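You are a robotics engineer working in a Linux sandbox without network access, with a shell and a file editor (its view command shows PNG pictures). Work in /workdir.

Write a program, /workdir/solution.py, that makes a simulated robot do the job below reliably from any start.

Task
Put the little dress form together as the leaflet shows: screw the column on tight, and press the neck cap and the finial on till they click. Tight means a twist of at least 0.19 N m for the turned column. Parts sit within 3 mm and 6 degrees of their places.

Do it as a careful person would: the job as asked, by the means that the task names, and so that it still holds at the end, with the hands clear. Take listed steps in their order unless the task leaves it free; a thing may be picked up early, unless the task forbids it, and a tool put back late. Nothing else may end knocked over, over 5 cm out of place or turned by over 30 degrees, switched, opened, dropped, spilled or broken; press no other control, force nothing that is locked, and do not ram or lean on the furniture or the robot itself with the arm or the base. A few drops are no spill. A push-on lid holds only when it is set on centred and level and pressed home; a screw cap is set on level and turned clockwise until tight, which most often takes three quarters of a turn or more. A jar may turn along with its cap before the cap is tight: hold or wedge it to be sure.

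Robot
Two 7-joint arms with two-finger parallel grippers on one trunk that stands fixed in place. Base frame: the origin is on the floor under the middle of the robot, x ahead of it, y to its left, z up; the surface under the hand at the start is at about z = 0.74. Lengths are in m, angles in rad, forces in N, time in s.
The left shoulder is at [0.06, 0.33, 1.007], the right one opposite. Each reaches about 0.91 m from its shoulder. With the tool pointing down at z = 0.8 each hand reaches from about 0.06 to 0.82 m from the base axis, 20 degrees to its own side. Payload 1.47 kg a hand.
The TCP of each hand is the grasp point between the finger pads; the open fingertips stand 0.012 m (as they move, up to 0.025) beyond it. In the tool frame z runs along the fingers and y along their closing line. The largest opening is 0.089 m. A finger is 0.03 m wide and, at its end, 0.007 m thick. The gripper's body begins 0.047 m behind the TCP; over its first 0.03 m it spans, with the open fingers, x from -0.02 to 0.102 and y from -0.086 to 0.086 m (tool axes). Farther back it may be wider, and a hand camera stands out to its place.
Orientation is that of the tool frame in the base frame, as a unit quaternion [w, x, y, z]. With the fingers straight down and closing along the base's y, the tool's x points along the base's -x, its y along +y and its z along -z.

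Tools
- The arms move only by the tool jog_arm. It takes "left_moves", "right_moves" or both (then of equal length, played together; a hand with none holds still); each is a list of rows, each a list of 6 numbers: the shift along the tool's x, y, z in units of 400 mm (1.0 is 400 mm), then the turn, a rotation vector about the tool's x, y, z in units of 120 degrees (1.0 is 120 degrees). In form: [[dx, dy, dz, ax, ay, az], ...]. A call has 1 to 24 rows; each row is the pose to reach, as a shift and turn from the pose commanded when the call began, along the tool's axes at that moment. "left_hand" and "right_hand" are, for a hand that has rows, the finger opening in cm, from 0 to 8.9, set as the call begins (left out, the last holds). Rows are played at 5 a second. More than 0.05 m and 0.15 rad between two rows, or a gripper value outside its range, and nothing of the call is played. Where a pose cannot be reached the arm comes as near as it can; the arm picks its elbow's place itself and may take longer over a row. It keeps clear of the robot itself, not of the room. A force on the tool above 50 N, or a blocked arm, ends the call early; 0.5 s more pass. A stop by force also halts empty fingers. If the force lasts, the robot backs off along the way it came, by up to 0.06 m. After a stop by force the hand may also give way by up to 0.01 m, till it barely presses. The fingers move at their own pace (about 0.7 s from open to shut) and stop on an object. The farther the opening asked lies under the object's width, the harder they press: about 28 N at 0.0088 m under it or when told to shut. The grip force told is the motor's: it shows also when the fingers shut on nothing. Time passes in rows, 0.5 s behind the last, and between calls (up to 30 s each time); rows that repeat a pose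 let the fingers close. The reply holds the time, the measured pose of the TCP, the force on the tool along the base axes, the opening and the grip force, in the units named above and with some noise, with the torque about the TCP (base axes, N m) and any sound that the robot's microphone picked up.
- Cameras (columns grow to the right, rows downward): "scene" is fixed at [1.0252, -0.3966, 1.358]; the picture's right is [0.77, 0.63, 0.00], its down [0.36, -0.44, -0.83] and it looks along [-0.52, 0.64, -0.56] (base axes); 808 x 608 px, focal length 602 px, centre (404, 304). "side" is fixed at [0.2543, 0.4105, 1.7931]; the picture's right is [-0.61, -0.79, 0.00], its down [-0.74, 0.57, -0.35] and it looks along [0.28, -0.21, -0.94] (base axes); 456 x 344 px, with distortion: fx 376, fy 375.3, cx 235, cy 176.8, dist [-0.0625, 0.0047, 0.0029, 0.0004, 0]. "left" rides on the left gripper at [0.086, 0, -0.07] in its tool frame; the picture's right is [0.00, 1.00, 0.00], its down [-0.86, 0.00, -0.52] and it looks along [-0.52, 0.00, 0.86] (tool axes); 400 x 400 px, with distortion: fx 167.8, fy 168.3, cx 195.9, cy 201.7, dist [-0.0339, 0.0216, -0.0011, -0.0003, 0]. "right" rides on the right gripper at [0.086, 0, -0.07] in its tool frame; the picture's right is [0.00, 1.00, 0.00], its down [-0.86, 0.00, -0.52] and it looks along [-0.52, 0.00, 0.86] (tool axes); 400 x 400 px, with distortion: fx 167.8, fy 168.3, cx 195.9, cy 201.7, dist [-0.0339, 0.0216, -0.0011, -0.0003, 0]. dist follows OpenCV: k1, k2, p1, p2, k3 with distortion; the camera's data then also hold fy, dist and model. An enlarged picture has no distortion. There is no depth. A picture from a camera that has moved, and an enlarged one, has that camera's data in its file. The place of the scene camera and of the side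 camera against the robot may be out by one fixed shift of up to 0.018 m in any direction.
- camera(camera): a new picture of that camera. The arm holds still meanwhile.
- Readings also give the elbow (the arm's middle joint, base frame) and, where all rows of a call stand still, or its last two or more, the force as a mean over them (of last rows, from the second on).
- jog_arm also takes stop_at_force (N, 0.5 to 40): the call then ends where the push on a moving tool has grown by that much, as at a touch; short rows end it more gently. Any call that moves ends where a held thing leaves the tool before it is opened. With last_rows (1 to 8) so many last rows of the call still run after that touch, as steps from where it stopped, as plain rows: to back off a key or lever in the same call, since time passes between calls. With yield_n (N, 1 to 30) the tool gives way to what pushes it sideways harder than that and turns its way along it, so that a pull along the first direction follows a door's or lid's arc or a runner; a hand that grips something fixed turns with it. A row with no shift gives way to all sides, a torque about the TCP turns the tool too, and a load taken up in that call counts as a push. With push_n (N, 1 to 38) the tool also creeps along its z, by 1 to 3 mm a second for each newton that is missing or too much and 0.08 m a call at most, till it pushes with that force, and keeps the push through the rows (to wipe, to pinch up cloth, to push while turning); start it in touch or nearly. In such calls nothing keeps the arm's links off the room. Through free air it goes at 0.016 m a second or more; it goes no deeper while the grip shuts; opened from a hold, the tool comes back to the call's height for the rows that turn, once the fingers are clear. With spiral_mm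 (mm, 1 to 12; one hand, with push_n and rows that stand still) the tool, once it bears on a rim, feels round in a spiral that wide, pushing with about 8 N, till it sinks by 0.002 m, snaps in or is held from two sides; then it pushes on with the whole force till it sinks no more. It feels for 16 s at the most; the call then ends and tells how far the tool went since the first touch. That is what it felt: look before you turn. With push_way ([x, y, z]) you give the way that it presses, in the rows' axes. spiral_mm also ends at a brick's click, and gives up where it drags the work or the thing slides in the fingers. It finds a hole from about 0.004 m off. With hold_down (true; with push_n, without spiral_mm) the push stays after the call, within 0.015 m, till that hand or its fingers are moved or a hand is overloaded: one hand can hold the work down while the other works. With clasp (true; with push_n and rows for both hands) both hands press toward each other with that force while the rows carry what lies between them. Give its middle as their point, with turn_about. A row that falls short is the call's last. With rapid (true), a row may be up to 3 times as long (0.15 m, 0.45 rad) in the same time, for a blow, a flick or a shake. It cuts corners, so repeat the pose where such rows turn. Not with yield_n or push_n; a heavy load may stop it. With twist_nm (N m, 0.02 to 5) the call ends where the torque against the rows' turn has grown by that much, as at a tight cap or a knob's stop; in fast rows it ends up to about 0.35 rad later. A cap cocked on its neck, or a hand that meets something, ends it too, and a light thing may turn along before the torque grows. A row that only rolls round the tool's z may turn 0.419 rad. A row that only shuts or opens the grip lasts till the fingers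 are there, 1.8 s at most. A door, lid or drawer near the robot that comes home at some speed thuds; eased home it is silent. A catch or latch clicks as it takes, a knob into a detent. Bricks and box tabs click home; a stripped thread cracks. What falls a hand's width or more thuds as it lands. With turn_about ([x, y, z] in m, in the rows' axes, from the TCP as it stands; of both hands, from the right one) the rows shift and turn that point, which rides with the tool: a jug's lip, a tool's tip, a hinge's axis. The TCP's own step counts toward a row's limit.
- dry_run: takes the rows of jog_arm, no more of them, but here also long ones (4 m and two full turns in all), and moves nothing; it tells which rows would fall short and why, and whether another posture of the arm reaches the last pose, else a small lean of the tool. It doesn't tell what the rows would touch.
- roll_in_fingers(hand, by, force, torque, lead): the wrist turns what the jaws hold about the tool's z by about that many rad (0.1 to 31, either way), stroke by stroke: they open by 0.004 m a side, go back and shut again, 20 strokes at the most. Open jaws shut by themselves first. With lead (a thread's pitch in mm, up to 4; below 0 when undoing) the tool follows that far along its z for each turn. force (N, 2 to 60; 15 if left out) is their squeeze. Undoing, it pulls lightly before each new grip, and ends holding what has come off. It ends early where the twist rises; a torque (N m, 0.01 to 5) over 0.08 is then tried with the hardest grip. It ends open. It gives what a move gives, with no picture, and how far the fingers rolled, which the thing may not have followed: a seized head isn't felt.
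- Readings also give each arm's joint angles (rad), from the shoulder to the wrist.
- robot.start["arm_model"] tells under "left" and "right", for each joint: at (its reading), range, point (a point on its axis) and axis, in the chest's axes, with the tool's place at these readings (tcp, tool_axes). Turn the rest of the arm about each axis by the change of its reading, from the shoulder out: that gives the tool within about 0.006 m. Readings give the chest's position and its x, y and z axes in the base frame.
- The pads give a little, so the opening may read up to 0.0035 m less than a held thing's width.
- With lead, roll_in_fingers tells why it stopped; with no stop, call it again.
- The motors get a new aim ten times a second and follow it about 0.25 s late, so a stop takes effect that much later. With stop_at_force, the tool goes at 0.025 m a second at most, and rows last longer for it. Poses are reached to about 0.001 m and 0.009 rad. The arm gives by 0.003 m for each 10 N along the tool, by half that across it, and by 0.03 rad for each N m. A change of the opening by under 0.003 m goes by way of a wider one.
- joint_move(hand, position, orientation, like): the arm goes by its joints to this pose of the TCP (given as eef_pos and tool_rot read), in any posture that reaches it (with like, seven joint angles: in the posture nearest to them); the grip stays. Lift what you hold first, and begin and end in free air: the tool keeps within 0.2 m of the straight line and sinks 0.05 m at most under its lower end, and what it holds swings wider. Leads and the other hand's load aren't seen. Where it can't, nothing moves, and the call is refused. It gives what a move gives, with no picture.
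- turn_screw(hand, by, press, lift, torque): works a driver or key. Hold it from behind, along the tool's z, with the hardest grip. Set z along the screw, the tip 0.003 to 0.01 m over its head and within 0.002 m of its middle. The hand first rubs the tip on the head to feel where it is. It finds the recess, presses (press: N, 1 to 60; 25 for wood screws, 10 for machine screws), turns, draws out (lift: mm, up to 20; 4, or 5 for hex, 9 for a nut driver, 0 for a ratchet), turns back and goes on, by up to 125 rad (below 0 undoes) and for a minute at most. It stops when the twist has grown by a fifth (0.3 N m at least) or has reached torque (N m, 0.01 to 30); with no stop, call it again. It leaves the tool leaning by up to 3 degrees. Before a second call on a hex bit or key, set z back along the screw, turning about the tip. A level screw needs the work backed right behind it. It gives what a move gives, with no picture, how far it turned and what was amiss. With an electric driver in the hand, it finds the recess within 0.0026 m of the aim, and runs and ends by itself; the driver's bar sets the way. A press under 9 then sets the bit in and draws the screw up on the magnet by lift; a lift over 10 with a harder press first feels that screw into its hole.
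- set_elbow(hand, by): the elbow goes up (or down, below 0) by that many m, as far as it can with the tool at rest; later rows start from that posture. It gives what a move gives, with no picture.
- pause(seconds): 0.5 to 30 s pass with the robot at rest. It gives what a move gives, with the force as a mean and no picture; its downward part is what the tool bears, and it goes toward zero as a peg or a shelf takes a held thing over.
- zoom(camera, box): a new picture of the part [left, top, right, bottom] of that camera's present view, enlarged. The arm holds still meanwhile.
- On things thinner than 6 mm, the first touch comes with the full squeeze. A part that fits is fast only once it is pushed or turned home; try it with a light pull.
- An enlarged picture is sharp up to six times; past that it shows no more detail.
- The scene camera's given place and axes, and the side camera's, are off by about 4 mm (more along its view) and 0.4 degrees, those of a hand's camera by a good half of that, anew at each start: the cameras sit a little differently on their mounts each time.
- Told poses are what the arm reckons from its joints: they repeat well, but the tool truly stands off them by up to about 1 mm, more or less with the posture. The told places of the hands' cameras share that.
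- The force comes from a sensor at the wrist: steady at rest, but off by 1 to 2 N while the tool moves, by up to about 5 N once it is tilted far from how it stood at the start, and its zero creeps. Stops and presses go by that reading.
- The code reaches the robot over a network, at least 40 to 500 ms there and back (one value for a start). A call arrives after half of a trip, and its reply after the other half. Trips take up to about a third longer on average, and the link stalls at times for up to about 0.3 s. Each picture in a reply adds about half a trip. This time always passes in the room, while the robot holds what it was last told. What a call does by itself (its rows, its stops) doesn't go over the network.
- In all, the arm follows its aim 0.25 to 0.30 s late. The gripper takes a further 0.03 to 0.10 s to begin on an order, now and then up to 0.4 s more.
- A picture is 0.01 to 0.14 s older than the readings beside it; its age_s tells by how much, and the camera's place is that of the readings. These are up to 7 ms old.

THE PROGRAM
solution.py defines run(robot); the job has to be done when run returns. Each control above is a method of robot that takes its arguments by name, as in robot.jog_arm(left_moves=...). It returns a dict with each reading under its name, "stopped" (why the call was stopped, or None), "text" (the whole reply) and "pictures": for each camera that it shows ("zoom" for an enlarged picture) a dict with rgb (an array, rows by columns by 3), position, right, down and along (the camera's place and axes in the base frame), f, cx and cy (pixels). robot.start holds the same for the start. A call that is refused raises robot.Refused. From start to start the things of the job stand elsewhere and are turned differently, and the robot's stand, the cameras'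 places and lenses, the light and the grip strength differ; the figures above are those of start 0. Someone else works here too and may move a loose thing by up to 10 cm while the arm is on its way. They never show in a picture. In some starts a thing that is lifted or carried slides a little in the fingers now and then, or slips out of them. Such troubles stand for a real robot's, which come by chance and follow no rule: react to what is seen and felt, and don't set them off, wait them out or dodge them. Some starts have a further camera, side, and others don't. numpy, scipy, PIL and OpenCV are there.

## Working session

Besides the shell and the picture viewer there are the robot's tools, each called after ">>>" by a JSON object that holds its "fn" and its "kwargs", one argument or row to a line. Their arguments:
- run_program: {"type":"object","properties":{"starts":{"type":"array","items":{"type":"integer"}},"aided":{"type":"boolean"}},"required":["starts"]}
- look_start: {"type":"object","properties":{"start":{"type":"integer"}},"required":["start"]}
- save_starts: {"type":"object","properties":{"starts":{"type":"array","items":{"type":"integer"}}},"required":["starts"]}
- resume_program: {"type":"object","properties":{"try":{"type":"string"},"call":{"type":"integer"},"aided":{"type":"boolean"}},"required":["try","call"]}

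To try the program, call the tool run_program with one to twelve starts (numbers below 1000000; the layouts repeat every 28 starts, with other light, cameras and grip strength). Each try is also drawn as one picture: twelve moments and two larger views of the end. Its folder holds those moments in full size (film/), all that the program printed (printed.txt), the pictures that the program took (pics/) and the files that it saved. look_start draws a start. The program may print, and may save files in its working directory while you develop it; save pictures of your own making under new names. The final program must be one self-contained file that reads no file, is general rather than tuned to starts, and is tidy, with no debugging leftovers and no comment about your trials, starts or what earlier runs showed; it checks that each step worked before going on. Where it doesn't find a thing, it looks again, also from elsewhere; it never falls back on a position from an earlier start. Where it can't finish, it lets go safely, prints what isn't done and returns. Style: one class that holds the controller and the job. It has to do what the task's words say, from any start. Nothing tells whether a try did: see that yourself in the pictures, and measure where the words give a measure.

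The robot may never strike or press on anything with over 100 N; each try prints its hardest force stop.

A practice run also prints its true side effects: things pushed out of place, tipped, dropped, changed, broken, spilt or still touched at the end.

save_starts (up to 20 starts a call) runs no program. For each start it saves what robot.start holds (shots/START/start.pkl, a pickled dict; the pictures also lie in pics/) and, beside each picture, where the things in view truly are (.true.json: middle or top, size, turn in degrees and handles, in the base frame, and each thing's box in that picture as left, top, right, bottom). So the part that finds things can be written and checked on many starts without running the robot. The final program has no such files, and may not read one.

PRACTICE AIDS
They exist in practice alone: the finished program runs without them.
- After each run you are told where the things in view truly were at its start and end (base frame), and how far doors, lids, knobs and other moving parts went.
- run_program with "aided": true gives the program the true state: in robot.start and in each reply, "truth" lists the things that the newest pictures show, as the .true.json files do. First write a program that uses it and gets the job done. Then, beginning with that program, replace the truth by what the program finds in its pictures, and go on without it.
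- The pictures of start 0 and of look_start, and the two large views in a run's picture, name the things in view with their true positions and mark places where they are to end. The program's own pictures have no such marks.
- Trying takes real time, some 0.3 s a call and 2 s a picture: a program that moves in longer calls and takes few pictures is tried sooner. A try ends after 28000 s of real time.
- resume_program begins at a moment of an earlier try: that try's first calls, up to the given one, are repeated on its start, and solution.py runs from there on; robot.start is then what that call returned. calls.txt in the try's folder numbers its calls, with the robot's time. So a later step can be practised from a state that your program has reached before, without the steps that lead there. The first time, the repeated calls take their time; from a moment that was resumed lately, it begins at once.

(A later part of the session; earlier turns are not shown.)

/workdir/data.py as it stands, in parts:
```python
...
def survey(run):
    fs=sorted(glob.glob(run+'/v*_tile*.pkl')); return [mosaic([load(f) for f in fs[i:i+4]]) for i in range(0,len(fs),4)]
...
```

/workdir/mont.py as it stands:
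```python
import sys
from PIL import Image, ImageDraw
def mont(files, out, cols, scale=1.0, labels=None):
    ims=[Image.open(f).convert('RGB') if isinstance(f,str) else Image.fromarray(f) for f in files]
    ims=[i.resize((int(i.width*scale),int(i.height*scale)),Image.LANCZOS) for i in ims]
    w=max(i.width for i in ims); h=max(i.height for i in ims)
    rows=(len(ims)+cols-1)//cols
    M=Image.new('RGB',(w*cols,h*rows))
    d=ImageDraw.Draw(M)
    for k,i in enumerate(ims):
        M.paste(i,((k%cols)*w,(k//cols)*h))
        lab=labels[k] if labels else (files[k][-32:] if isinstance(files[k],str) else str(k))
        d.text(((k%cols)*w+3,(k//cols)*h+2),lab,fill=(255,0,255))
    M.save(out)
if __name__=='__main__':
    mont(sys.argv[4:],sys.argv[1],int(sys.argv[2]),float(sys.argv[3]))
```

```bash
cd /workdir && cat src/b_vision.py && cat dv.py && cat data.py
```

```text
# ---------------------------------------------------------------- pictures

# Where each material lies in log (red / green, blue / green), reckoned from the mat's own tint.
TINTS = {
    'mat': [((0, 0), (0.03, 0))],
    'white': [((0.16, 0.13), (0.25, 0.05))],
    'linen': [((0.24, -0.04), (0.33, -0.1))],
    'wood': [((0.39, -0.03), (0.7, -0.4)), ((0.34, -0.16), (0.52, -0.24))],
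    'brass': [((0.06, -0.28), (0.25, -1.3)), ((0.17, -0.26), (0.35, -1.3)), ((0.27, -0.28), (0.55, -1.1))],
}


def tint_of(rgb):
    level = np.log(cv2.GaussianBlur(rgb, (0, 0), 0.8) + 8)
    return level[..., (0, 2)] - level[..., 1:2]


def mat_tint(rgb):
    """The commonest greenish tint of a picture."""
    tint = tint_of(rgb.astype(np.float32)).reshape(-1, 2)
    tint = tint[tint[:, 0] < min(-0.05, np.percentile(tint[:, 0], 10) + 0.08)]
    return np.median(tint, axis=0)


def make_view(picture, mat):
    rgb = picture['rgb'].astype(np.float32)
    tint = tint_of(rgb) - mat
    gaps = {}
    for stuff, stretches in TINTS.items():
        gaps[stuff] = np.inf
        for start, end in np.float32(stretches):
            share = np.clip((tint - start) @ (end - start) / length(end - start) ** 2, 0, 1)
            gaps[stuff] = np.minimum(gaps[stuff], ((tint - start - share[..., None] * (end - start)) ** 2).sum(-1))
    nearest = np.min(list(gaps.values()), axis=0)
    odds = {stuff: np.exp((nearest - gap) / 0.003) for stuff, gap in gaps.items()}
    total = sum(odds.values())
    like = {stuff: odd / total for stuff, odd in odds.items()}
    smooth = cv2.GaussianBlur(rgb, (0, 0), 0.8)
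    grey = smooth.mean(-1)
    light = np.percentile(grey[::4, ::4], 85)
    glare = np.clip((smooth.min(-1) - 195) / 35, 0, 1)
    like['black'] = like['white'] * np.clip(4 - 7 * grey / light, 0, 1)
    like['white'] = np.maximum(like['white'] - like['black'], glare * (1 - like['mat']))
    like['linen'] = np.maximum(like['linen'], 0.6 * glare)
    like['brass'] = np.maximum(like['brass'], 0.4 * glare)
    tones = np.dstack([grey, 2 * (smooth[..., 0] - smooth[..., 1]), smooth[..., 0] + smooth[..., 1] - 2 * smooth[..., 2]])
    return Record(rgb=picture['rgb'], eye=np.array(picture['position']), f=picture['f'],
                  axes=np.c_[picture['right'], picture['down'], picture['along']],
                  middle=np.array([picture['cx'], picture['cy']]), size=np.array(grey.shape[::-1]),
                  like=like, tones=tones / light, hand=[])


def project(view, points):
    local = (points - view.eye) @ view.axes
    return local[..., :2] / np.maximum(local[..., 2:], 1e-3) * view.f + view.middle


def in_picture(view, pixels, margin=2):
    return ((pixels > margin) & (pixels < view.size - 1 - margin)).all(-1)


def on_level(view, pixels, height):
    """Where the rays of these pixels meet a level plane."""
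    pixels = np.asarray(pixels, float)
    rays = np.concatenate([(pixels - view.middle) / view.f, np.ones_like(pixels[..., :1])], -1) @ view.axes.T
    return view.eye + rays * (height - view.eye[2]) / np.minimum(rays[..., 2:], -1e-3)


def sample(image, pixels):
    return cv2.remap(image, pixels.astype(np.float32), None, cv2.INTER_LINEAR, borderMode=cv2.BORDER_REPLICATE)


def silhouette(polygons, corner, size, scale=1.0):
    mask = np.zeros(tuple(size[::-1]), np.uint8)
    for polygon in polygons:
        fixed = np.clip(np.round((polygon - corner) * scale * 16), -1e6, 1e6).astype(np.int32)
        cv2.fillConvexPoly(mask, cv2.convexHull(fixed), 1, shift=4)
    return mask


def covered(view, things):
    polygons = [project(view, apply(t.pose, p.points)) for t in things for p in t.pieces]
    return silhouette(polygons, 0, view.size)


def hidden(eye, points, things):
    """Which of the points one of the things hides from the eye."""
    blocked = np.zeros(len(points), bool)
    for item in things:
        back = inverse(item.pose)
        start, rays = apply(back, eye), (points - eye) @ item.pose[:3, :3]
        near = np.flatnonzero(length(np.cross(unit(rays), item.centre - start)) < item.radius)
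        for part in item.pieces if len(near) else ():
            rate = rays[near] @ part.planes[:, :3].T + 1e-12
            meet = -(part.planes[:, :3] @ start + part.planes[:, 3]) / rate
            enter = np.where(rate < 0, meet, 0).max(1)
            blocked[near] |= enter < np.where(rate > 0, meet, 1).min(1)
    return blocked


def posed(item, pose):
    return Record(**{**vars(item), 'pose': pose})


def edges_of(item, view, others):
    """Points on the outline and rims of a thing that a view should show."""
    corners = [apply(item.pose, p.points) for p in item.pieces]
    pixels = [project(view, c) for c in corners]
    spacing = max(0.6 * MM, item.radius / 40)
    stuffs = [p.stuff for p in item.pieces]
    low = np.maximum(np.vstack(pixels).min(0) - 4, 0)
    size = (np.minimum(np.vstack(pixels).max(0) + 4, view.size) - low).astype(int)
    if size.min() < 4:
        return None
    masks = {stuff: silhouette([p for p, s in zip(pixels, stuffs) if s == stuff], low, size) for stuff in set(stuffs)}
    found = []
    for points, flat, stuff in zip(corners, pixels, stuffs):
        loop = points[cv2.convexHull(flat.astype(np.float32), returnPoints=False)[:, 0]]
        sides = np.roll(loop, -1, 0) - loop
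        spans = length(np.cross(sides, unit(loop - view.eye)))
        ends = np.cumsum(spans)
        at = np.arange(spacing / 2, ends[-1], spacing)
        side = np.searchsorted(ends, at)
        spots = loop[side] + sides[side] * (1 - (ends[side] - at) / spans[side])[:, None]
        out = unit(np.cross(sides[side], spots - view.eye))
        beside = spots + out * (1.8 * length(spots - view.eye) / view.f)[:, None]
        free = sample(masks[stuff], (project(view, beside) - low)[None])[0] == 0
        found.append((spots[free], out[free], stuff, 2 * MM))
    for edge in item.rims:
        every = max(1, round(spacing / length(edge.points[1] - edge.points[0])))
        spots = apply(item.pose, edge.points[::every])
        found.append((spots, unit(np.cross(edge.along[::every] @ item.pose[:3, :3].T, spots - view.eye)), edge.kind, edge.sunk))
    spots, out = (np.vstack([f[k] for f in found]) for k in (0, 1))
    stuff, sunk = (np.concatenate([np.full(len(f[0]), f[k]) for f in found]) for k in (2, 3))
    keep = np.flatnonzero(in_picture(view, project(view, spots)))
    probes = spots - unit(spots - view.eye) * sunk[:, None] + out * (0.3 * MM * np.isin(stuff, stuffs))[:, None]
    own = keep[stuff[keep] != item.stuff]
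    keep = np.setdiff1d(keep, own[hidden(view.eye, probes[own], [item])])
    whole = len(keep)
    keep = keep[~hidden(view.eye, probes[keep] + out[keep] * 0.5 * MM, [*others, *view.hand])]
    if len(keep) < 8:
        return None
    return Record(spots=spots[keep], out=out[keep], stuff=stuff[keep], spacing=spacing, share=len(keep) / whole)


def find_edges(view, edges, reach):
    """Across each expected edge: where the picture has edges, and how well they suit."""
    pixel = np.median(length(edges.spots - view.eye)) / view.f
    count = int(reach / pixel) + 5
    offsets = np.arange(-count, count + 1) * pixel
    centre = project(view, edges.spots)
    across = project(view, edges.spots + edges.out * pixel) - centre
    lines = centre[:, None] + across[:, None] * np.arange(-count, count + 1)[:, None]
    aside = unit(across[:, None, ::-1] * [1, -1]) * 1.5
    profile = sum(sample(view.tones, lines + k * aside) for k in (-1, 0, 1)) / 3
    slope = length(np.gradient(profile, axis=1))
    bands = edges.stuff == 'band'
    red = profile[bands, :, 1] - 0.7 * profile[bands, :, 2]
    half = int(0.7 * MM / pixel) + 2
    slope[bands] = 0.5 * np.maximum(red - (np.roll(red, half, 1) + np.roll(red, -half, 1)) / 2, 0)
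    before, after = np.roll(slope, 1, 1), np.roll(slope, -1, 1)
    place = offsets + pixel * np.clip((after - before) / (4 * slope - 2 * before - 2 * after + 1e-9), -0.5, 0.5)
    worth = (slope > before) & (slope >= after) & in_picture(view, lines)
    worth = worth * slope ** 2 / (slope ** 2 + 0.03 ** 2)
    worth[:, :4] = worth[:, -4:] = 0
    for stuff in set(edges.stuff):
        rows = edges.stuff == stuff
        if stuff in view.like:
            like = cv2.blur(sample(view.like[stuff], lines[rows]), (3, 1))
            inside, outside = np.roll(like, 3, 1), np.roll(like, -3, 1)
            worth[rows] *= 0.1 + inside * (0.9 - 0.6 * outside)
    return place, worth, pixel


def leeway(shift, twist, axes=np.eye(3)):
    """How firmly a pose is known, from its spreads along and about the given axes."""
    both = np.kron(np.eye(2), axes[:3, :3])
    spreads = np.r_[np.broadcast_to(shift, 3) * MM, np.broadcast_to(twist, 3) * DEG]
    return both @ np.diag(spreads ** -2.0) @ both.T


def fit(item, pose, views, firmness, others=(), reach=4 * MM, slack=0.25 * MM, pivot=None):
    """Move a model from a first guess till its edges lie on those in the views."""
    pivot = item.centre if pivot is None else pivot
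    moved, result = np.zeros(6), Record(pose=pose, score=0.0, seen=0.0)
    for span in (reach, max(reach / 2.5, 2 * slack), 2 * slack):
        centre, rows = apply(pose, pivot), []
        for view in views:
            edges = edges_of(posed(item, pose), view, others)
            if edges:
                place, worth, pixel = find_edges(view, edges, 1.5 * span)
                lever = np.c_[edges.out, np.cross(edges.spots - centre, edges.out)]
                rows.append((lever, place, worth, np.hypot(slack, 0.6 * pixel), edges))
        if not rows:
            return Record(pose=pose, score=0.0, seen=0.0)
        step = np.zeros(6)
        for width in span * np.array([0.7, 0.6, 0.5, 0.4, 0.3]):
            matrix, pull, support = firmness.copy(), -firmness @ moved, []
            for lever, place, worth, noise, edges in rows:
                weights = worth * np.exp(-0.5 * ((place - (lever @ step)[:, None]) / max(width, 1.5 * noise)) ** 2)
                best = np.arange(len(place)), weights.argmax(1)
                support.append(weights[best])
                weighed = lever.T * weights[best] * min(1, edges.spacing / (8 * MM)) / noise ** 2
                matrix, pull = matrix + weighed @ lever, pull + weighed @ place[best]
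            step = np.linalg.solve(matrix, pull)
        pose, moved = shifted(turned(pose, step[3:], centre), step[:3]), moved + step
        result = Record(pose=pose, score=np.concatenate(support).mean(), seen=max(row[4].share for row in rows),
                        strain=np.sqrt(moved @ firmness @ moved))
    return result
import sys,glob; sys.path.insert(0,'/workdir')
from data import *
from mont import mont
for f in sorted(glob.glob('/workdir/src/[ab]_*.py')): exec(compile(open(f).read(),f,'exec'))
def tpose(t,th):
    R=turn(Z*np.radians(t['yaw']))
    if 'torso' in t['name'] and 'board' not in t['name']:
        return frame(np.array(t['centre'])-R@th.centre,R)
    c=np.array(t['centre']); return frame([c[0],c[1],t['foot_top_z'][0]],R)
def hull_mask(pic,th,pose,erode=0):
    A=np.c_[pic['right'],pic['down'],pic['along']]; m=np.zeros(pic['rgb'].shape[:2],'u1')
    for p in th.pieces:
        c=(apply(pose,p.points)-pic['position'])@A
        if c[:,2].min()<0.02: continue
        px=c[:,:2]/c[:,2:]*pic['f']+[pic['cx'],pic['cy']]
        cv2.fillConvexPoly(m,cv2.convexHull(np.round(px*16).astype('i4')),1,shift=4)
    if erode>0: m=cv2.erode(m,np.ones((2*erode+1,)*2,'u1'))
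    if erode<0: m=cv2.dilate(m,np.ones((-2*erode+1,)*2,'u1'))
    return m>0
def overlay(view,items,others=(),scale=2,crop=None):
    im=cv2.resize(view.rgb,None,fx=scale,fy=scale,interpolation=cv2.INTER_CUBIC).copy(); allp=[]
    for it in items:
        e=edges_of(it,view,others)
        if e is None: continue
        px=project(view,e.spots); allp.append(px)
        pl,w,pixel=find_edges(view,e,0.001); s=(w*np.exp(-0.5*(pl/(1.5*np.hypot(0.00025,0.6*pixel)))**2)).max(1)
        for p,k,q in zip(px,e.stuff,s):
            cv2.circle(im,tuple(np.round(((p+0.5)*scale-0.5)*16).astype(int)),12,(0,0,255) if q>0.3 else (255,0,0),-1,cv2.LINE_AA,4)
    if crop and allp:
        a=np.vstack(allp); c=(a.min(0)+a.max(0))/2*scale; r=(np.ptp(a,axis=0).max()/2*1.15+5)*scale
        M=np.array([[crop/2/r,0,crop/2-c[0]*crop/2/r],[0,crop/2/r,crop/2-c[1]*crop/2/r]]); im=cv2.warpAffine(im,M,(crop,crop),flags=cv2.INTER_LINEAR)
    elif crop: im=cv2.resize(im,(crop,crop))
    return im
def tag(th): return th.name.split()[0][:3]+th.name.split()[1][:3]
def tool(st,h):
    q=st[h+'_tool_rot']; return frame(st[h+'_eef_pos'],Rotation.from_quat([q[1],q[2],q[3],q[0]]).as_matrix())
_m={}
def matof(r,h):
    if (r,h) not in _m:
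        f=r+'/start.pkl'
        if not glob.glob(f): f='/workdir/runs/006_start11/start.pkl'
        _m[r,h]=mat_tint(load(f)['pictures'][h]['rgb'])
    return _m[r,h]
def getview(f):
    d=load(f); r=f.rsplit('/',1)[0]; v=make_view(d,matof(r,d['cam'])); v.d=d; h=d['cam']
    if h in('left','right'): v.tool=tool(d['st'],h); v.w=d['st'][h+'_grip_width']; v.hand=[posed(make_fingers(v.w),v.tool)]
    return v
def tilt(T): return np.degrees(np.arccos(np.clip(T[2,2],-1,1)))
def residuals(th,pose,v,others=(),reach=0.0012):
    e=edges_of(posed(th,pose),v,others)
    if e is None: return None
    pl,w,pixel=find_edges(v,e,reach); ww=w*np.exp(-0.5*(pl/reach)**2); b=np.arange(len(pl)),ww.argmax(1)
    loc=apply(inverse(pose),e.spots); out=e.out@pose[:3,:3]
    return Record(loc=loc*1000,out=out,res=pl[b]*1000,w=ww[b],stuff=e.stuff)
def correct(v,c):
    """c: shift and turn in the tool frame"""
    R=v.tool[:3,:3]; v.eye=v.eye+R@c[:3]; v.axes=turn(R@c[3:])@v.axes; return v
def bestfit(th,p0,v,firm,others=(),flips=(0,),reach=0.005):
    rs=[fit(th,turned(p0,Z*k*np.pi,apply(p0,[0,0,0])),[v],firm,others,reach=reach) for k in flips]
    r=max(rs,key=lambda r:r.score); return fit(th,r.pose,[v],firm,others,reach=0.002)
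import pickle,glob,json,numpy as np,cv2
def load(f): return pickle.load(open(f,'rb'))
def mosaic(tiles):
    f=tiles[0]['f']; cx=max(t['cx'] for t in tiles); cy=max(t['cy'] for t in tiles)
    offs=[(int(round(cx-t['cx'])),int(round(cy-t['cy']))) for t in tiles]; h,w=tiles[0]['rgb'].shape[:2]
    im=np.zeros((max(o[1] for o in offs)+h,max(o[0] for o in offs)+w,3),'u1')
    for t,(x,y) in zip(tiles,offs): im[y:y+h,x:x+w]=t['rgb']
    return dict(tiles[0],rgb=im,cx=cx,cy=cy)
def survey(run):
    fs=sorted(glob.glob(run+'/v*_tile*.pkl')); return [mosaic([load(f) for f in fs[i:i+4]]) for i in range(0,len(fs),4)]
RUNS=sorted(glob.glob('/workdir/runs/011_*'))
```

```bash
cd /workdir && cat lib.py && cat solution.py && cat exp1.py && ls runs && ls runs/011_start0
```

```text
import numpy as np, pickle, time, json
from scipy.spatial.transform import Rotation as Rot
SH={'left':np.array([.06,.33,1.007]),'right':np.array([.06,-.33,1.007])}
def rv(v): return Rot.from_rotvec(v).as_matrix()
def logr(R): return Rot.from_matrix(R).as_rotvec()
def wrap(a): return (a+np.pi)%(2*np.pi)-np.pi
def down(psi,tilt=0.):
    c,s=np.cos(psi),np.sin(psi)
    R=np.array([[c,s,0],[s,-c,0],[0,0,-1.]])
    return R@rv([0,tilt,0])   # tilt>0: fingers lean toward the camera side
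def split(R):
    z=R[:,2]; ax=np.cross([0,0,-1.],z); n=np.linalg.norm(ax)
    t=ax/n*np.arctan2(n,-z[2]) if n>1e-9 else np.zeros(3)
    x=(rv(-t)@R)[:,0]
    return np.arctan2(x[1],x[0]),t
def tip(w): return 0.012+0.055*np.cos(np.arcsin((w/2-0.00894)/0.055))-0.04204
class Dev:
    def __init__(s,robot):
        s.robot=robot; s.st={}; s.upd(robot.start); s.n=0; s.log=[]; s.base=robot.start
    def upd(s,r):
        for k,v in r.items():
            if k not in('pictures','text'): s.st[k]=v
        return r
    def call(s,name,show=False,**k):
        t=time.time(); r=s.upd(getattr(s.robot,name)(**k)); s.n+=1
        if show or r.get('stopped'):
            h=k.get('hand') or next((a[:-6] for a in k if a.endswith('_moves')),getattr(s,'h',''))
            o={'left':'right_','right':'left_','':'zzz'}[h]
            L=[l.replace(h+'_','').replace(' ','') if l.startswith(h+'_') else l[:150] for l in r['text'].split('\n') if not any(x in l for x in('joint ang','elbow','chest','allow a turn','tool_rot')) and not l.startswith(o)]
            print(f'#{s.n}',name,h,{a:b for a,b in k.items() if 'moves' not in a},'|',' '.join(L))
        return r
    def pose(s,h):
        q=s.st[h+'_tool_rot']; return np.array(s.st[h+'_eef_pos']),Rot.from_quat([q[1],q[2],q[3],q[0]]).as_matrix()
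    def az(s,h,p): d=p-SH[h]; return np.arctan2(d[1],d[0])
    def rel(s,h):
        p,R=s.pose(h); psi,_=split(R); r=wrap(psi-s.az(h,p))
        q7=s.st[h+'_joint angles'][6]*(-1 if h=='right' else 1)
        return r+2*np.pi*np.round((q7-r)/(2*np.pi))
    def path(s,h,way,step=0.045):
        p0,R0=s.pose(h); psi0=s.az(h,p0)+s.rel(h); t0=split(R0)[1]; out=[]
        for p,R in way:
            p=np.array(p,float); psi,t=split(R); psi=s.az(h,p)+wrap(psi-s.az(h,p))
            if abs(wrap(psi-psi0))<0.3: psi=psi0+wrap(psi-psi0)
            n=int(np.ceil(max(np.linalg.norm(p-p0)/step,(abs(psi-psi0)+np.linalg.norm(t-t0))/0.14,1e-6)))
            for i in range(1,n+1):
                a=i/n; out.append((p0+(p-p0)*a,rv(t0+(t-t0)*a)@down(psi0+(psi-psi0)*a)))
            p0,psi0,t0=p,psi,t
        return out
    def play(s,h,poses,w=None,show=False,**k):
        for i in range(0,len(poses),20):
            p0,R0=s.pose(h)
            ch=poses[i:i+20]
            rows=[list(map(float,np.r_[R0.T@(p-p0)/0.4,logr(R0.T@R)/(2*np.pi/3)])) for p,R in ch]
            a={h+'_moves':rows}
            if w is not None and i==0: a[h+'_hand']=w*100
            r=s.call('jog_arm',show=show,**a,**k)
            if r['stopped']: break
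        return r
    def go(s,h,*way,w=None,step=0.045,**k):
        return s.play(h,s.path(h,way,step),w=w,**k)
    def travel(s,h,p,R,z=0.99,w=None):
        p0,R0=s.pose(h); p=np.array(p,float); z=max(z,p[2])
        way=[]
        if p0[2]<z-0.002: way.append((np.r_[p0[:2],z],R0))
        way.append((np.r_[p[:2],z],R))
        if p[2]<z-0.002: way.append((p,R))
        return s.go(h,*way,w=w)
    def fine(s,h,p,R):
        for _ in range(2):
            r=s.go(h,(p,R))
            if np.linalg.norm(s.pose(h)[0]-p)<0.0003: break
        return r
    def grip(s,h,w,show=True):
        return s.call('jog_arm',show=show,**{h+'_moves':[[0]*6],h+'_hand':w*100})
    def keep(s,tag,cam,pic):
        d=dict(pic); d['tag']=tag; d['cam']=cam; d['call']=s.n
        d['st']={k:v for k,v in s.st.items() if k.startswith(('left_','right_','truth')) or k=='t'}
        s.log.append(d); pickle.dump(d,open(f'v{s.n:03d}_{tag}.pkl','wb')); return d
    def cam(s,c,tag='c'):
        d=s.keep(tag,c,s.call('camera',camera=c)['pictures'][c]); return d
    def campose(s,c):
        P=s.base['pictures'][c]
        A=np.c_[P['right'],P['down'],P['along']]
        if c in SH:
            st=s.base; q=st[c+'_tool_rot']; R0=Rot.from_quat([q[1],q[2],q[3],q[0]]).as_matrix(); p0=np.array(st[c+'_eef_pos'])
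            p,R=s.pose(c); return p+R@R0.T@(P['position']-p0),R@R0.T@A,P
        return np.array(P['position']),A,P
    def zoom(s,c,X,rad,tag='z'):
        o,A,P=s.campose(c); v=A.T@(np.array(X)-o); u=v[:2]/v[2]; r2=u@u
        k=P.get('dist',[0,0]); px=u*(1+k[0]*r2+k[1]*r2*r2)*P['f']+[P['cx'],P['cy']]
        H,W=P['rgb'].shape[:2]; hw=min(max(rad*P['f']/v[2],H/12),H/2-1); px=np.clip(px,hw,[W-hw,H-hw])
        box=[int(round(a)) for a in (px[0]-hw,px[1]-hw,px[0]+hw,px[1]+hw)]
        return s.keep(tag,c,s.call('zoom',camera=c,box=box)['pictures']['zoom'])
    def setbase(s):
        if not s.robot.start.get('pictures'): pass
    def truth(s,name):
        return next(t for t in s.T if t['name']==name)
import sys; sys.path.insert(0,'/workdir')
from exp1 import *
def run(robot):
    d=E(robot); d.K={}; d.merge(robot.start); pickle.dump(robot.start,open('start.pkl','wb'))
    for h in SH: d.park(h)
    d.see()
    for h,sg in (('left',1),('right',-1)):
        d.go(h,(np.array([0.55,0.22*sg,1.06]),down(0,0.7)))
        for w in (0.07,0.05,0.03,0.012):
            d.grip(h,w,show=False); d.call('jog_arm',**{h+'_moves':[[0]*6]}); p,R=d.pose(h); d.zoom(h,p+R@[0.008,0,0.012],w/2+0.02,'fing')
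        d.grip(h,0.089,show=False)
        C=lambda n:np.array(d.K[n]['centre']); D=lambda a,b:np.linalg.norm((a-b)[:2])
        ok=[n for n in ('studded foot','cross foot','neck cap','turned column','brass rosette','brass sleeve') if n in d.K and d.K[n]['tilt']==0 and D(C(n),SH[h])<0.62 and C(n)[0]<0.62 and D(C(n),C('linen torso'))>0.19 and D(C(n),C('steel pole'))>0.16]
        if ok:
            n=ok[0]; c=C(n); az=d.az(h,c); tg='cal_'+n.split()[0][:3]+n.split()[1][:3]; z=max(d.K[n]['foot_top_z'][1]+0.03,0.815)
            first=True
            for off,dz,psis in ((0,0,(-2.35,-0.78,0.78,2.35)),(0.086,0.03,(1.57,-1.57)),(0.0,0.2,(-1.57,1.57))):
                for psi in psis:
                    R=down(az+psi); p=np.r_[c[:2],z+dz]-off*R[:,0]
                    if off and (D(p,C('linen torso'))<0.14 or D(p,SH[h])>0.68): continue
                    if first: d.travel(h,p,R,z=1.0); first=False
                    else: d.go(h,(p,R))
                    d.zoom(h,c,min(max(d.K[n]['size'])*0.6+0.01,0.085),tg)
        p,R=d.pose(h); d.go(h,(np.r_[p[:2],1.05],R)); d.park(h)
    json.dump(d.K,open('truth.json','w'))
import sys; sys.path.insert(0,'/workdir')
from lib import *
Z=0.74
# name: (grip width, fingertip height above the part's bottom, height, seat z, mouth z)
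PART={'studded foot':(0.018,0.008,0.042,0,0),'cross foot':(0.018,0.008,0.023,0,0.030),'brass rosette':(0.032,0.002,0.009,0.0225,0.042),
'turned column':(0.026,0.026,0.052,0.0315,0.042),'steel pole':(0.010,0.067,0.092,0.05,0.084),'brass sleeve':(0.018,0.004,0.022,0.084,0.16),
'linen torso':(0.022,0.139,0.15,0.1055,0.155),'neck cap':(0.028,0.0095,0.021,0.2465,0.2555),'brass finial':(0.018,0.014,0.030,0.2595,0.2675)}
class E(Dev):
    def hz(s,h,p):
        d=np.linalg.norm((p-SH[h])[:2]); return min(1.10,0.76+np.sqrt(0.635**2-(d-0.076)**2))
    def see(s):
        r=s.call('camera',camera='scene'); s.merge(r)
    def merge(s,r):
        for t in r.get('truth',[]): s.K[t['name']]=t
    def tr(s,*names):
        s.see()
        for n in names: print('   truth',n,s.K[n]['centre'],s.K[n]['foot_top_z'],s.K[n]['yaw'],s.K[n]['tilt'])
    def park(s,h):
        sg=1 if h=='left' else -1; p=np.array([0.33,0.40*sg,1.10])
        s.travel(h,p,down(s.az(h,p)),z=1.10)
    def pick(s,n,h=None):
        t=s.K[n]; c=np.array(t['centre']); W,g,H,_,_=PART[n]
        h=h or min(SH,key=lambda h:np.linalg.norm((c-SH[h])[:2]))
        o='left' if h=='right' else 'right'
        if abs(s.pose(o)[0][1])<0.38 or s.pose(o)[0][0]>0.4: s.park(o)
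        az=s.az(h,c); psi=az+(1.57 if c[0]>0.66 and h=='left' else 0); off=0
        if 'foot' in n or 'torso' in n:
            psi=az+wrap(2*(np.radians(t['yaw'])-az))/2
            if 'foot' in n: off=0.028
        z0=t['foot_top_z'][0]; R=down(psi); p=np.r_[c[:2],z0+g+tip(W)]-off*R[:,0]
        tag=n.split()[0][:3]+n.split()[1][:3]
        s.travel(h,p+[0,0,0.06],R,z=s.hz(h,p),w=W+0.02); s.fine(h,p+[0,0,0.06],R)
        s.zoom(h,c,max(t['size'])*0.6+0.005,tag+'_pre')
        s.go(h,(p+[0,0,0.01],R)); s.fine(h,p,R)
        s.zoom(h,c,max(t['size'])*0.6+0.005,tag+'_at')
        s.grip(h,0); 
        s.zoom(h,c,max(t['size'])*0.6+0.005,tag+'_shut')
        p,R=s.pose(h); s.held=(R.T@(np.r_[c[:2],z0]-p)); s.psi=psi; s.tag=tag; s.h=h; s.n_=n
        s.go(h,(p+[0,0,0.07],R),show=True)
        s.zoom(h,c+[0,0,0.07],max(t['size'])*0.6+0.005,tag+'_up')
        s.zoom('scene',c+[0,0,0.07],max(t['size'])*0.6+0.01,tag+'_sc')
        return h
    def over(s,z,psi=None):
        h=s.h; R=down(s.az(h,s.site) if psi is None else psi); p=np.r_[s.site[:2],Z+z]-R@s.held
        p0,R0=s.pose(h); a=p+[0,0,0.025]; m=p0+(a-p0)*0.5; m[2]=a[2]; s.go(h,(m,R),(a,R))
        if s.st[h+'_grip_width']<0.003: s.tr(s.n_); raise SystemExit
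        r=0.03 if 'foot' not in s.n_ and 'torso' not in s.n_ else 0.07
        s.zoom(h,np.r_[s.site[:2],Z+z+0.012],r,s.tag+'_hov')
        s.fine(h,p,R)
        s.zoom(h,np.r_[s.site[:2],Z+z],r,s.tag+'_low'); s.zoom('scene',np.r_[s.site[:2],Z+z],r,s.tag+'_lowsc')
        return p,R
    def bottom(s):
        p,R=s.pose(s.h); b=p+R@s.held; print('   bottom at',np.round((b-np.r_[s.site[:2],Z])*1000,1)); return b[2]-Z
    def lower(s,z,f=4):
        p,R=s.pose(s.h); b=(p+R@s.held)[2]-Z
        s.go(s.h,(p+[0,0,z-b],R),step=0.005,stop_at_force=f,show=True); return s.bottom()
    def still(s,n=3,**k):
        s.call('jog_arm',show=True,**{s.h+'_moves':[[0]*6]*n},**k); return s.bottom()
    def release(s):
        h=s.h; s.grip(h,PART[s.n_][0]+0.016,show=False); p,R=s.pose(h)
        s.go(h,(np.r_[p[:2],max(p[2]+0.08,0.95)],R))
        s.tr(s.n_,'studded foot')
        s.zoom('scene',s.K[s.n_]['centre'],0.05,s.tag+'_done')
        s.site=np.array(s.K['studded foot']['centre'])
    def put(s,n,psi=None):
        W,g,H,seat,mouth=PART[n]
        s.over(mouth+0.005,psi); b=s.lower(seat-0.002)
        if b>seat+0.004:
            b=s.still(push_n=8,spiral_mm=4)
            if b>seat+0.004: b=s.lower(seat-0.002)
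def run(robot):
    d=E(robot); d.K={}; d.merge(robot.start); pickle.dump(robot.start,open('start.pkl','wb'))
    c=np.array(d.K['studded foot']['centre']); yaw=np.radians(d.K['studded foot']['yaw'])
    d.site=c
    if c[0]<0.5: d.site=np.array([0.52,-0.06,Z]); yaw=np.radians(45)
    h=d.pick('studded foot'); az=d.az(h,d.site); d.put('studded foot',az+wrap(2*(yaw-az))/2); d.release()
    yaw=np.radians(d.K['studded foot']['yaw'])
    h=d.pick('cross foot'); az=d.az(h,d.site); d.put('cross foot',az+wrap(2*(yaw+np.pi/2-az))/2); d.release()
    h=d.pick('brass rosette'); d.put('brass rosette'); d.release()
    h=d.pick('turned column'); d.put('turned column')
    print('END',d.n)
001_start0
003_start8
004_start1
005_start1
005_start4
006_start11
006_start3
007_start11
008_start11
009_start11
010_start0
010_start13
011_start0
011_start10
011_start2
011_start29
011_start34
011_start35
011_start37
011_start4
011_start40
011_start41
011_start5
011_start8
012_start11
012_start3
012_start30
012_start32
012_start38
012_start57
012_start59
012_start67
calls.txt
film
film.png
pics
printed.txt
solution.py
start.pkl
truth.json
v006_wide0.pkl
v007_tile0.pkl
v008_tile0.pkl
v009_tile0.pkl
v010_tile0.pkl
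v012_wide1.pkl
v013_tile1.pkl
v014_tile1.pkl
v015_tile1.pkl
v016_tile1.pkl
v020_fing.pkl
v023_fing.pkl
v027_wide0.pkl
v028_tile0.pkl
v029_tile0.pkl
v030_tile0.pkl
v031_tile0.pkl
v033_wide1.pkl
v034_tile1.pkl
v035_tile1.pkl
v036_tile1.pkl
v037_tile1.pkl
v041_fing.pkl
v044_fing.pkl
v049_near_stufoo.pkl
v051_near_stufoo.pkl
v053_near_crofoo.pkl
v055_near_crofoo.pkl
v058_near_braros.pkl
v060_near_braros.pkl
v062_near_turcol.pkl
v064_near_turcol.pkl
v066_near_stepol.pkl
v068_near_stepol.pkl
v070_near_brasle.pkl
v072_near_brasle.pkl
v074_near_brafin.pkl
v076_near_brafin.pkl
v080_near_lintor.pkl
v082_near_lintor.pkl
v084_near_neccap.pkl
v086_near_neccap.pkl
```

View /workdir/start0/pics/000_scene.png

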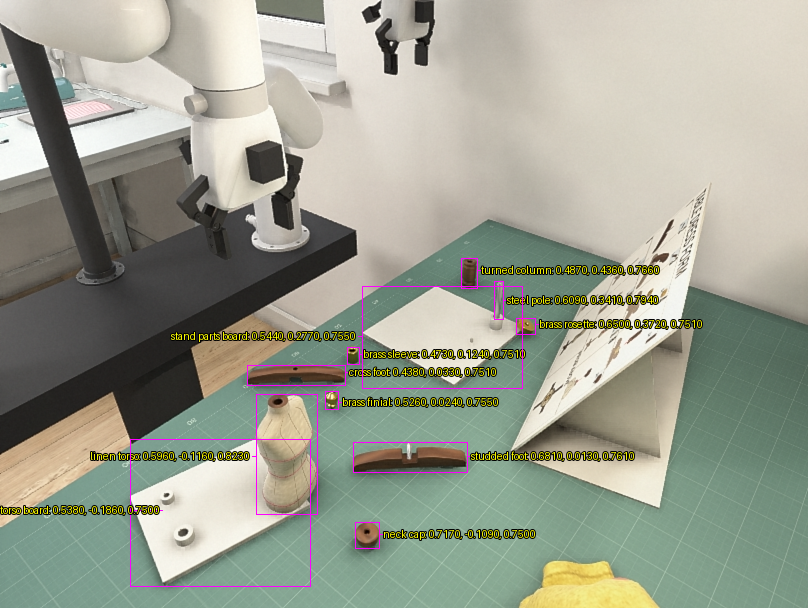

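```bash
cd /workdir && cat mont.py && cat t5.py && cat t4.py && ls tmp shots && python -c "
from data import *
from mont import mont
ims=[]
for r in ['runs/011_start0','runs/011_start8']:
    for m in survey(r): ims.append(m['rgb']); print(m['rgb'].shape,m['f'],m['cx'],m['cy'],m['position'])
import numpy as np,cv2
ims=[cv2.resize(i,(480,480)) for i in ims]
cv2.imwrite('tmp/a.png',np.vstack([np.hstack(ims[:4]),np.hstack(ims[4:])])[...,::-1])
"; cat runs/011_start0/truth.json | head -c 2500
```

```text
import sys
from PIL import Image, ImageDraw
def mont(files, out, cols, scale=1.0, labels=None):
    ims=[Image.open(f).convert('RGB') if isinstance(f,str) else Image.fromarray(f) for f in files]
    ims=[i.resize((int(i.width*scale),int(i.height*scale)),Image.LANCZOS) for i in ims]
    w=max(i.width for i in ims); h=max(i.height for i in ims)
    rows=(len(ims)+cols-1)//cols
    M=Image.new('RGB',(w*cols,h*rows))
    d=ImageDraw.Draw(M)
    for k,i in enumerate(ims):
        M.paste(i,((k%cols)*w,(k//cols)*h))
        lab=labels[k] if labels else (files[k][-32:] if isinstance(files[k],str) else str(k))
        d.text(((k%cols)*w+3,(k//cols)*h+2),lab,fill=(255,0,255))
    M.save(out)
if __name__=='__main__':
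    mont(sys.argv[4:],sys.argv[1],int(sys.argv[2]),float(sys.argv[3]))
from dv import *
r='/workdir/runs/012_start59'
print([mat_tint(load(f)['rgb']).round(2).tolist() for f in sorted(glob.glob(r+'/v*'))][12:],matof(r,'right'))
P=make_parts(); D={}
for r in RUNS:
    T=json.load(open(r+'/truth.json'))
    for th in P:
        t=T[th.name]
        if t['tilt']>5: continue
        for f in sorted(glob.glob(r+f'/v*near_{tag(th)}*')):
            v=getview(f); correct(v,pickle.load(open('tmp/cams.pkl','rb'))[r,v.d['cam']]); p0=tpose(t,th)
            res=bestfit(th,p0,v,leeway(3,(0.5,0.5,3)),flips=(0,1) if 'torso' in th.name else (0,),reach=0.003)
            X0=apply(p0,th.centre); dep=(apply(res.pose,th.centre)-X0)@unit(X0-v.eye)/length(X0-v.eye)*100
            D.setdefault(th.name,[]).append((f,res.pose,res.score,dep,residuals(th,res.pose,v)))
for th in P:
    L=D[th.name]; print('==',th.name,'score',np.percentile([l[2] for l in L],[0,50,100]).round(2),'dep%',np.percentile([l[3] for l in L],[10,50,90]).round(2))
    if 'torso' in th.name: continue
    R=Record(**{k:np.concatenate([getattr(l[4],k) for l in L]) for k in('loc','out','res','w','stuff')})
    if 'foot' in th.name:
        key=[(s,int(abs(l[0])//12)*12,int(l[2]>3.6),'xyz'[np.argmax(abs(o))]) for s,l,o in zip(R.stuff,R.loc,R.out)]; sg=np.where(R.stuff=='rim',np.sign((R.loc[:,:2]*R.out[:,:2]).sum(1)),1)
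    else:
        rad=unit(R.loc*[1,1,0]); sg=np.where(R.stuff=='rim',np.sign((rad*R.out).sum(1)),1); oz=R.out[:,2]*sg
        key=[(s,round(l[2]/2)*2,round(np.hypot(*l[:2])),int(np.round(o*2))) for s,l,o in zip(R.stuff,R.loc,oz)]
    G={}
    for k,x,w in zip(key,R.res*sg,R.w): G.setdefault(k,[]).append((x,w))
    print('; '.join(f"{k[0][0]}{k[1:]} {np.median([x for x,w in g if w>0.2] or [9]):.2f} w{np.mean([w for x,w in g]):.1f}".replace(', ',',') for k,g in sorted(G.items()) if len(g)>len(R.w)/70))
pickle.dump([(l[0],l[1]) for l in D['linen torso']],open('tmp/torso.pkl','wb'))
from dv import *
from scipy.optimize import least_squares
C=pickle.load(open('tmp/cams12.pkl','rb'))
def plate(half,r,ys,z0,z1):
    a=np.linspace(0,np.pi/2,5); pts=[(s*(half-r+r*np.cos(t)),z1-r+r*np.sin(t)) for t in a for s in(-1,1)]+[(half,z0),(-half,z0)]
    return piece('black',[(x,y,z) for x,z in pts for y in ys])
names='g0 padt platet ribt half r padhalf padr padback ribhalf ribback'.split()
x0=np.array([0,2,7,14,16,3,15,3,1,8,8.])
def fingers(w,x):
    g0,padt,platet,ribt,half,r,ph,pr,pb,rh,rb=x; gap=w*500+g0; tip=finger_reach(w)*1000
    return thing('f',[p for s in(-1,1) for p in (plate(half,r,(s*(gap+padt),s*(gap+platet)),tip-40,tip),plate(ph,pr,(s*gap,s*(gap+padt+0.2)),tip-36,tip-pb),plate(rh,rh-0.01,(s*(gap+platet-0.2),s*(gap+ribt)),tip-45,tip-rb))])
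G=[]
for (r,h),c in C.items():
    if r.endswith('59') and h=='right': continue
    V=[correct(v,c) for v in map(getview,sorted(glob.glob(r+'/v*_fing*'))) if v.d['cam']==h]
    for v in V: v.hand=[]
    G.append([V,np.zeros(3)])
x=x0.copy()
for it in range(6):
    A=[];b=[];W=[]; per=[]
    for gi,(V,s) in enumerate(G):
        for v in V:
            fg=fingers(v.w,x); pose=v.tool@frame(s)
            if it==0:
                res=fit(fg,pose,[v],leeway(3,0.05),reach=0.004); pose=res.pose; G[gi][1]=(inverse(v.tool)@pose)[:3,3]; continue
            R=residuals(fg,pose,v,reach=0.0012 if it<4 else 0.0006); k=(R.loc[:,2]>finger_reach(v.w)*1000-24)&(R.w>0.1)
            eye=apply(inverse(pose),v.eye)*1000
            J=np.zeros((k.sum(),len(x)+3*len(G))); J[:,len(x)+3*gi:len(x)+3*gi+3]=R.out[k]
            # derivative of the support in the outward direction, by the nearest piece
            sup=lambda f:np.stack([(p.points*1000@R.out[k].T).max(0) for p in f.pieces],1)
            s0=sup(fg); gapp=abs(s0-(R.loc[k]*R.out[k]).sum(1)[:,None]); gapp+=np.array([100*(np.sign(p.points[0,1])!=np.sign(R.loc[k,1])) for p in fg.pieces]).T; j=gapp.argmin(1); ii=np.arange(len(j))
            for q in range(len(x)):
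                J[:,q]=(sup(fingers(v.w,x+0.05*np.eye(len(x))[q]))[ii,j]-s0[ii,j])/0.05
            A.append(J); b.append(R.res[k]); W.append(R.w[k])
    if it==0: continue
    A=np.vstack(A);b=np.concatenate(b);W=np.concatenate(W); Pm=np.diag(np.r_[1/np.array([.3,.3,.3,.5,.05,.5,.3,.5,.5,.3,.5])**2*100,np.zeros(3*len(G))+1e-3])
    d=np.linalg.solve((A.T*W)@A/0.04+Pm,(A.T*W)@b/0.04-Pm@np.r_[x-x0,np.zeros(3*len(G))]); x+=d[:len(x)]
    for gi,g in enumerate(G): g[1]=g[1]+d[len(x)+3*gi:len(x)+3*gi+3]/1000
    print(dict(zip(names,x.round(2).tolist())),'rms',np.sqrt(np.average((b-A@d)**2,weights=W)).round(3))
S=np.array([g[1] for g in G])*1000; print(S.mean(0).round(2),S.std(0).round(2))
o=[[ (inverse(v.tool)@fit(fingers(v.w,x),v.tool@frame(s),[v],leeway(4,0.05),reach=0.002).pose)[:3,3]-s for v in V] for V,s in G]
print((np.mean(o,0)*1000).round(2),(np.std(o,0)*1000).round(2))
v=getview(sorted(glob.glob('runs/012_start59/v*_fing*'))[5]); V,s=G[0]
mont([overlay(u,[posed(fingers(u.w,x),u.tool@frame(s))],scale=1.5) for u in V[1:3]]+[cv2.resize(v.rgb,(600,600))],'tmp/a.png',3)
print(np.percentile(v.rgb[::4,::4].mean(-1),[5,25,50,85]))
shots:
0
1
10
11
12
13
2
3
4
5
6
7
8
9

tmp:
a.png
cams.pkl
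cams12.pkl
col.pkl
m.png
m2.png
m3.png
sc.png
torso.pkl
(794, 800, 3) 534.7 402.8 644.3 [0.5939 0.2606 1.1653]
(794, 800, 3) 534.7 402.8 644.3 [0.3859 0.1675 1.1677]
(794, 800, 3) 534.7 402.8 644.3 [ 0.5915 -0.2602  1.1646]
(794, 800, 3) 534.7 402.8 644.3 [ 0.3848 -0.1661  1.1682]
(794, 800, 3) 534.7 402.8 644.3 [0.5944 0.2606 1.1625]
(794, 800, 3) 534.7 402.8 644.3 [0.3858 0.1669 1.1683]
(794, 800, 3) 534.7 402.8 644.3 [ 0.5923 -0.2605  1.1657]
(794, 800, 3) 534.7 402.8 644.3 [ 0.383  -0.167   1.1669]
{"studded foot": {"name": "studded foot", "centre": [0.681, 0.013, 0.761], "size": [0.15, 0.018, 0.042], "yaw": 43.0, "tilt": 0, "foot_top_z": [0.74, 0.781]}, "cross foot": {"name": "cross foot", "centre": [0.438, 0.033, 0.751], "size": [0.15, 0.018, 0.023], "yaw": -139.0, "tilt": 0, "foot_top_z": [0.74, 0.763]}, "brass rosette": {"name": "brass rosette", "centre": [0.65, 0.372, 0.751], "size": [0.032, 0.032, 0.009], "yaw": -21.0, "tilt": 26, "foot_top_z": [0.737, 0.765]}, "steel pole": {"name": "steel pole", "centre": [0.609, 0.341, 0.794], "size": [0.01, 0.01, 0.092], "yaw": -92.0, "tilt": 0, "foot_top_z": [0.748, 0.84]}, "brass sleeve": {"name": "brass sleeve", "centre": [0.473, 0.124, 0.751], "size": [0.018, 0.018, 0.022], "yaw": 74.0, "tilt": 0, "foot_top_z": [0.74, 0.762]}, "linen torso": {"name": "linen torso", "centre": [0.596, -0.116, 0.823], "size": [0.077, 0.059, 0.15], "yaw": 106.0, "tilt": 0, "foot_top_z": [0.748, 0.898]}, "turned column": {"name": "turned column", "centre": [0.487, 0.436, 0.766], "size": [0.027, 0.027, 0.052], "yaw": 79.0, "tilt": 0, "foot_top_z": [0.74, 0.792]}, "neck cap": {"name": "neck cap", "centre": [0.717, -0.109, 0.75], "size": [0.028, 0.028, 0.021], "yaw": -139.0, "tilt": 0, "foot_top_z": [0.74, 0.761]}, "brass finial": {"name": "brass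 finial", "centre": [0.526, 0.024, 0.755], "size": [0.018, 0.018, 0.03], "yaw": 125.0, "tilt": 0, "foot_top_z": [0.74, 0.771]}, "torso board": {"name": "torso board", "centre": [0.538, -0.186, 0.75], "size": [0.18, 0.14, 0.02], "yaw": -106.0, "tilt": 0, "foot_top_z": [0.74, 0.76]}, "stand parts board": {"name": "stand parts board", "centre": [0.544, 0.277, 0.755], "size": [0.2, 0.2, 0.03], "yaw": -92.0, "tilt": 0, "foot_top_z": [0.74, 0.77]}, "leaflet": {"name": "leaflet", "centre": [0.826, 0.338, 0.873], "size": [0.42, 0.193, 0.265], "yaw": -78.0, "tilt": 0, "foot_top_z": [0.74, 1.005]}, "yellow t-shirt": {"name": "yellow t-shirt", "centre": [0.983, -0.076, 0.774], "corners": [[0.898, -0.139, 0.749], [1.045, -0.158, 0.754], [1.078, -0.03, 0.743], [0.948, 0.038, 0.748]], "top_z": 0.856, "own_corners": [[0.887, -0.108, 0.743], [0.979, -0.111, 0.741], [1.052, -0.148, 0.744], [0.949, 0.019, 0.741]], "lies_open": 0.23, "neck": [1.078, -0.035, 0.751]}}
```

View /workdir/tmp/a.png

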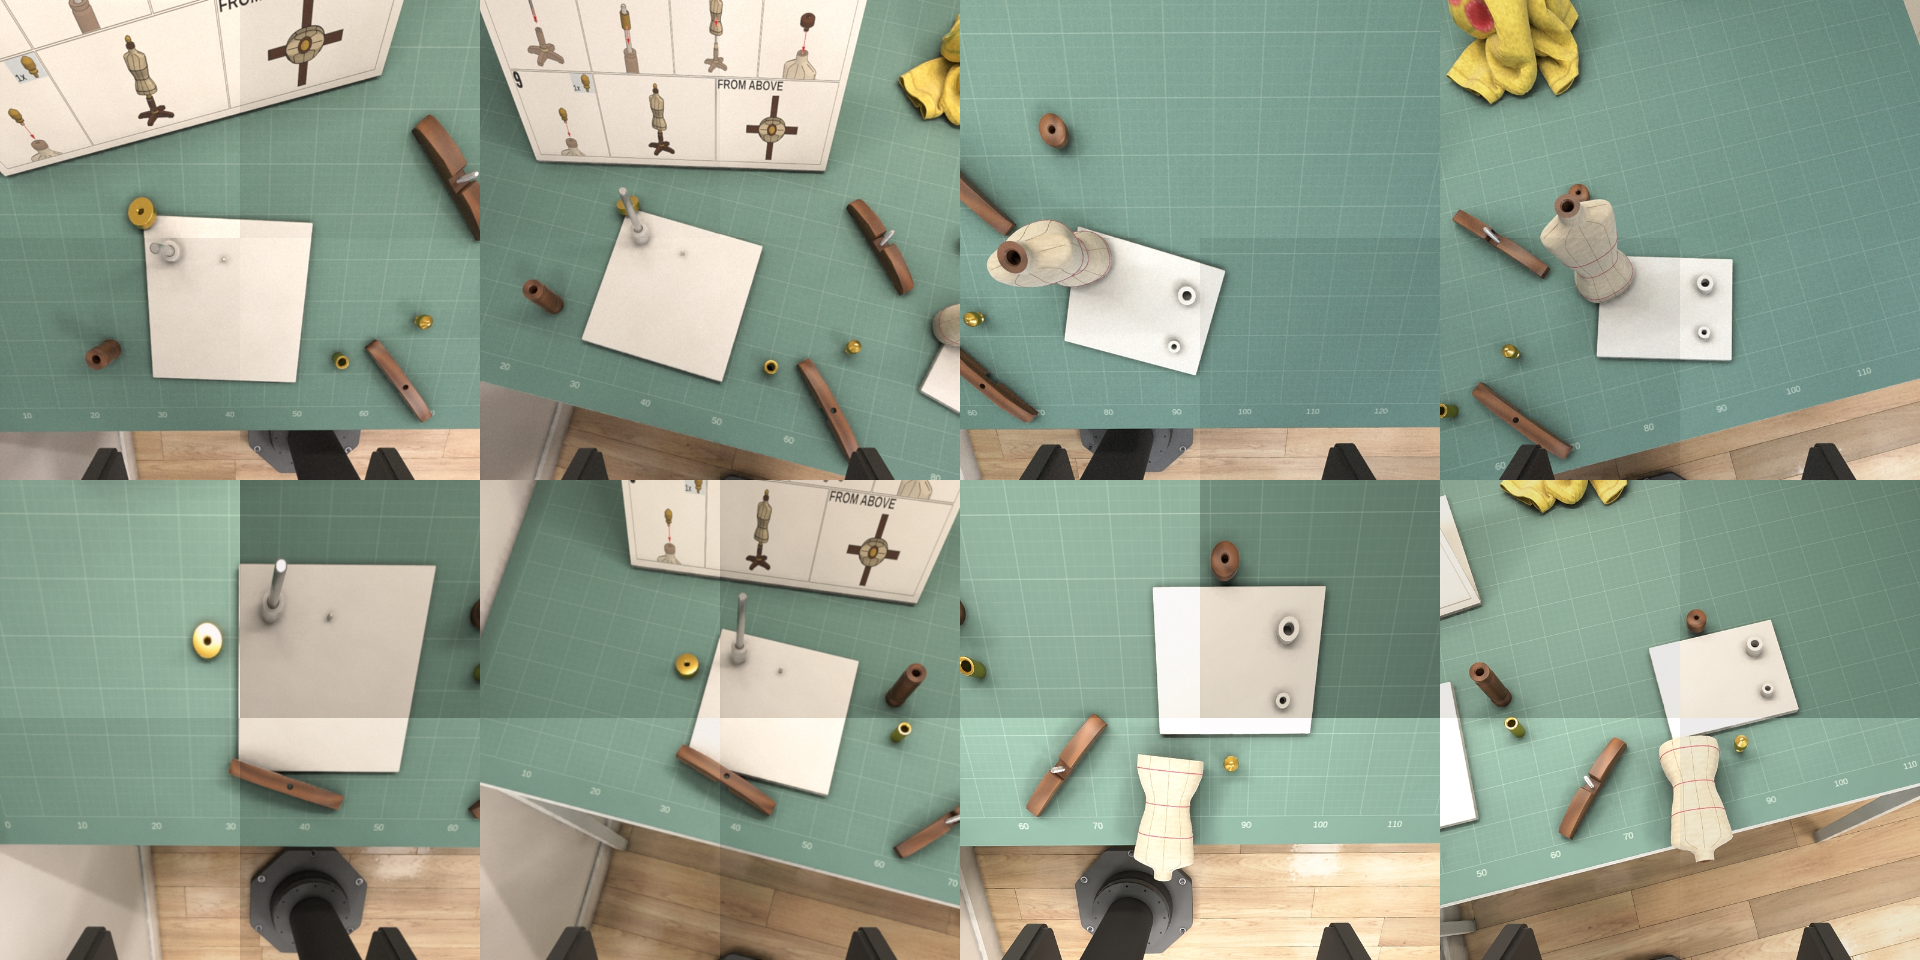

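```bash
cd /workdir && cat tab.py && python tab.py 2>/dev/null | head -c 6000
```

```text
import json,glob,pickle,sys
for s in map(int,sys.argv[1:]):
    T={}
    for f in glob.glob(f'shots/{s}/pics/*.true.json'):
        for t in json.load(open(f))['things']: T[t['name']]=t
    st=pickle.load(open(f'shots/{s}/start.pkl','rb'))
    print('==',s,list(st['pictures']),st['left_eef_pos'],st['right_eef_pos'],st['chest position'], st['pictures']['scene']['position'], st['pictures']['right']['f'], st['pictures']['right']['rgb'].shape)
    print('   '+' | '.join(f"{n.split()[-1] if 'foot' not in n and 'board' not in n else n.split()[0]+n.split()[-1][0]} {t['centre'][0]:.3f} {t['centre'][1]:.3f} {t['foot_top_z'][0]:.3f} y{t['yaw']:.0f}"+(f" T{t['tilt']}" if t['tilt'] else '') for n,t in T.items()))
```

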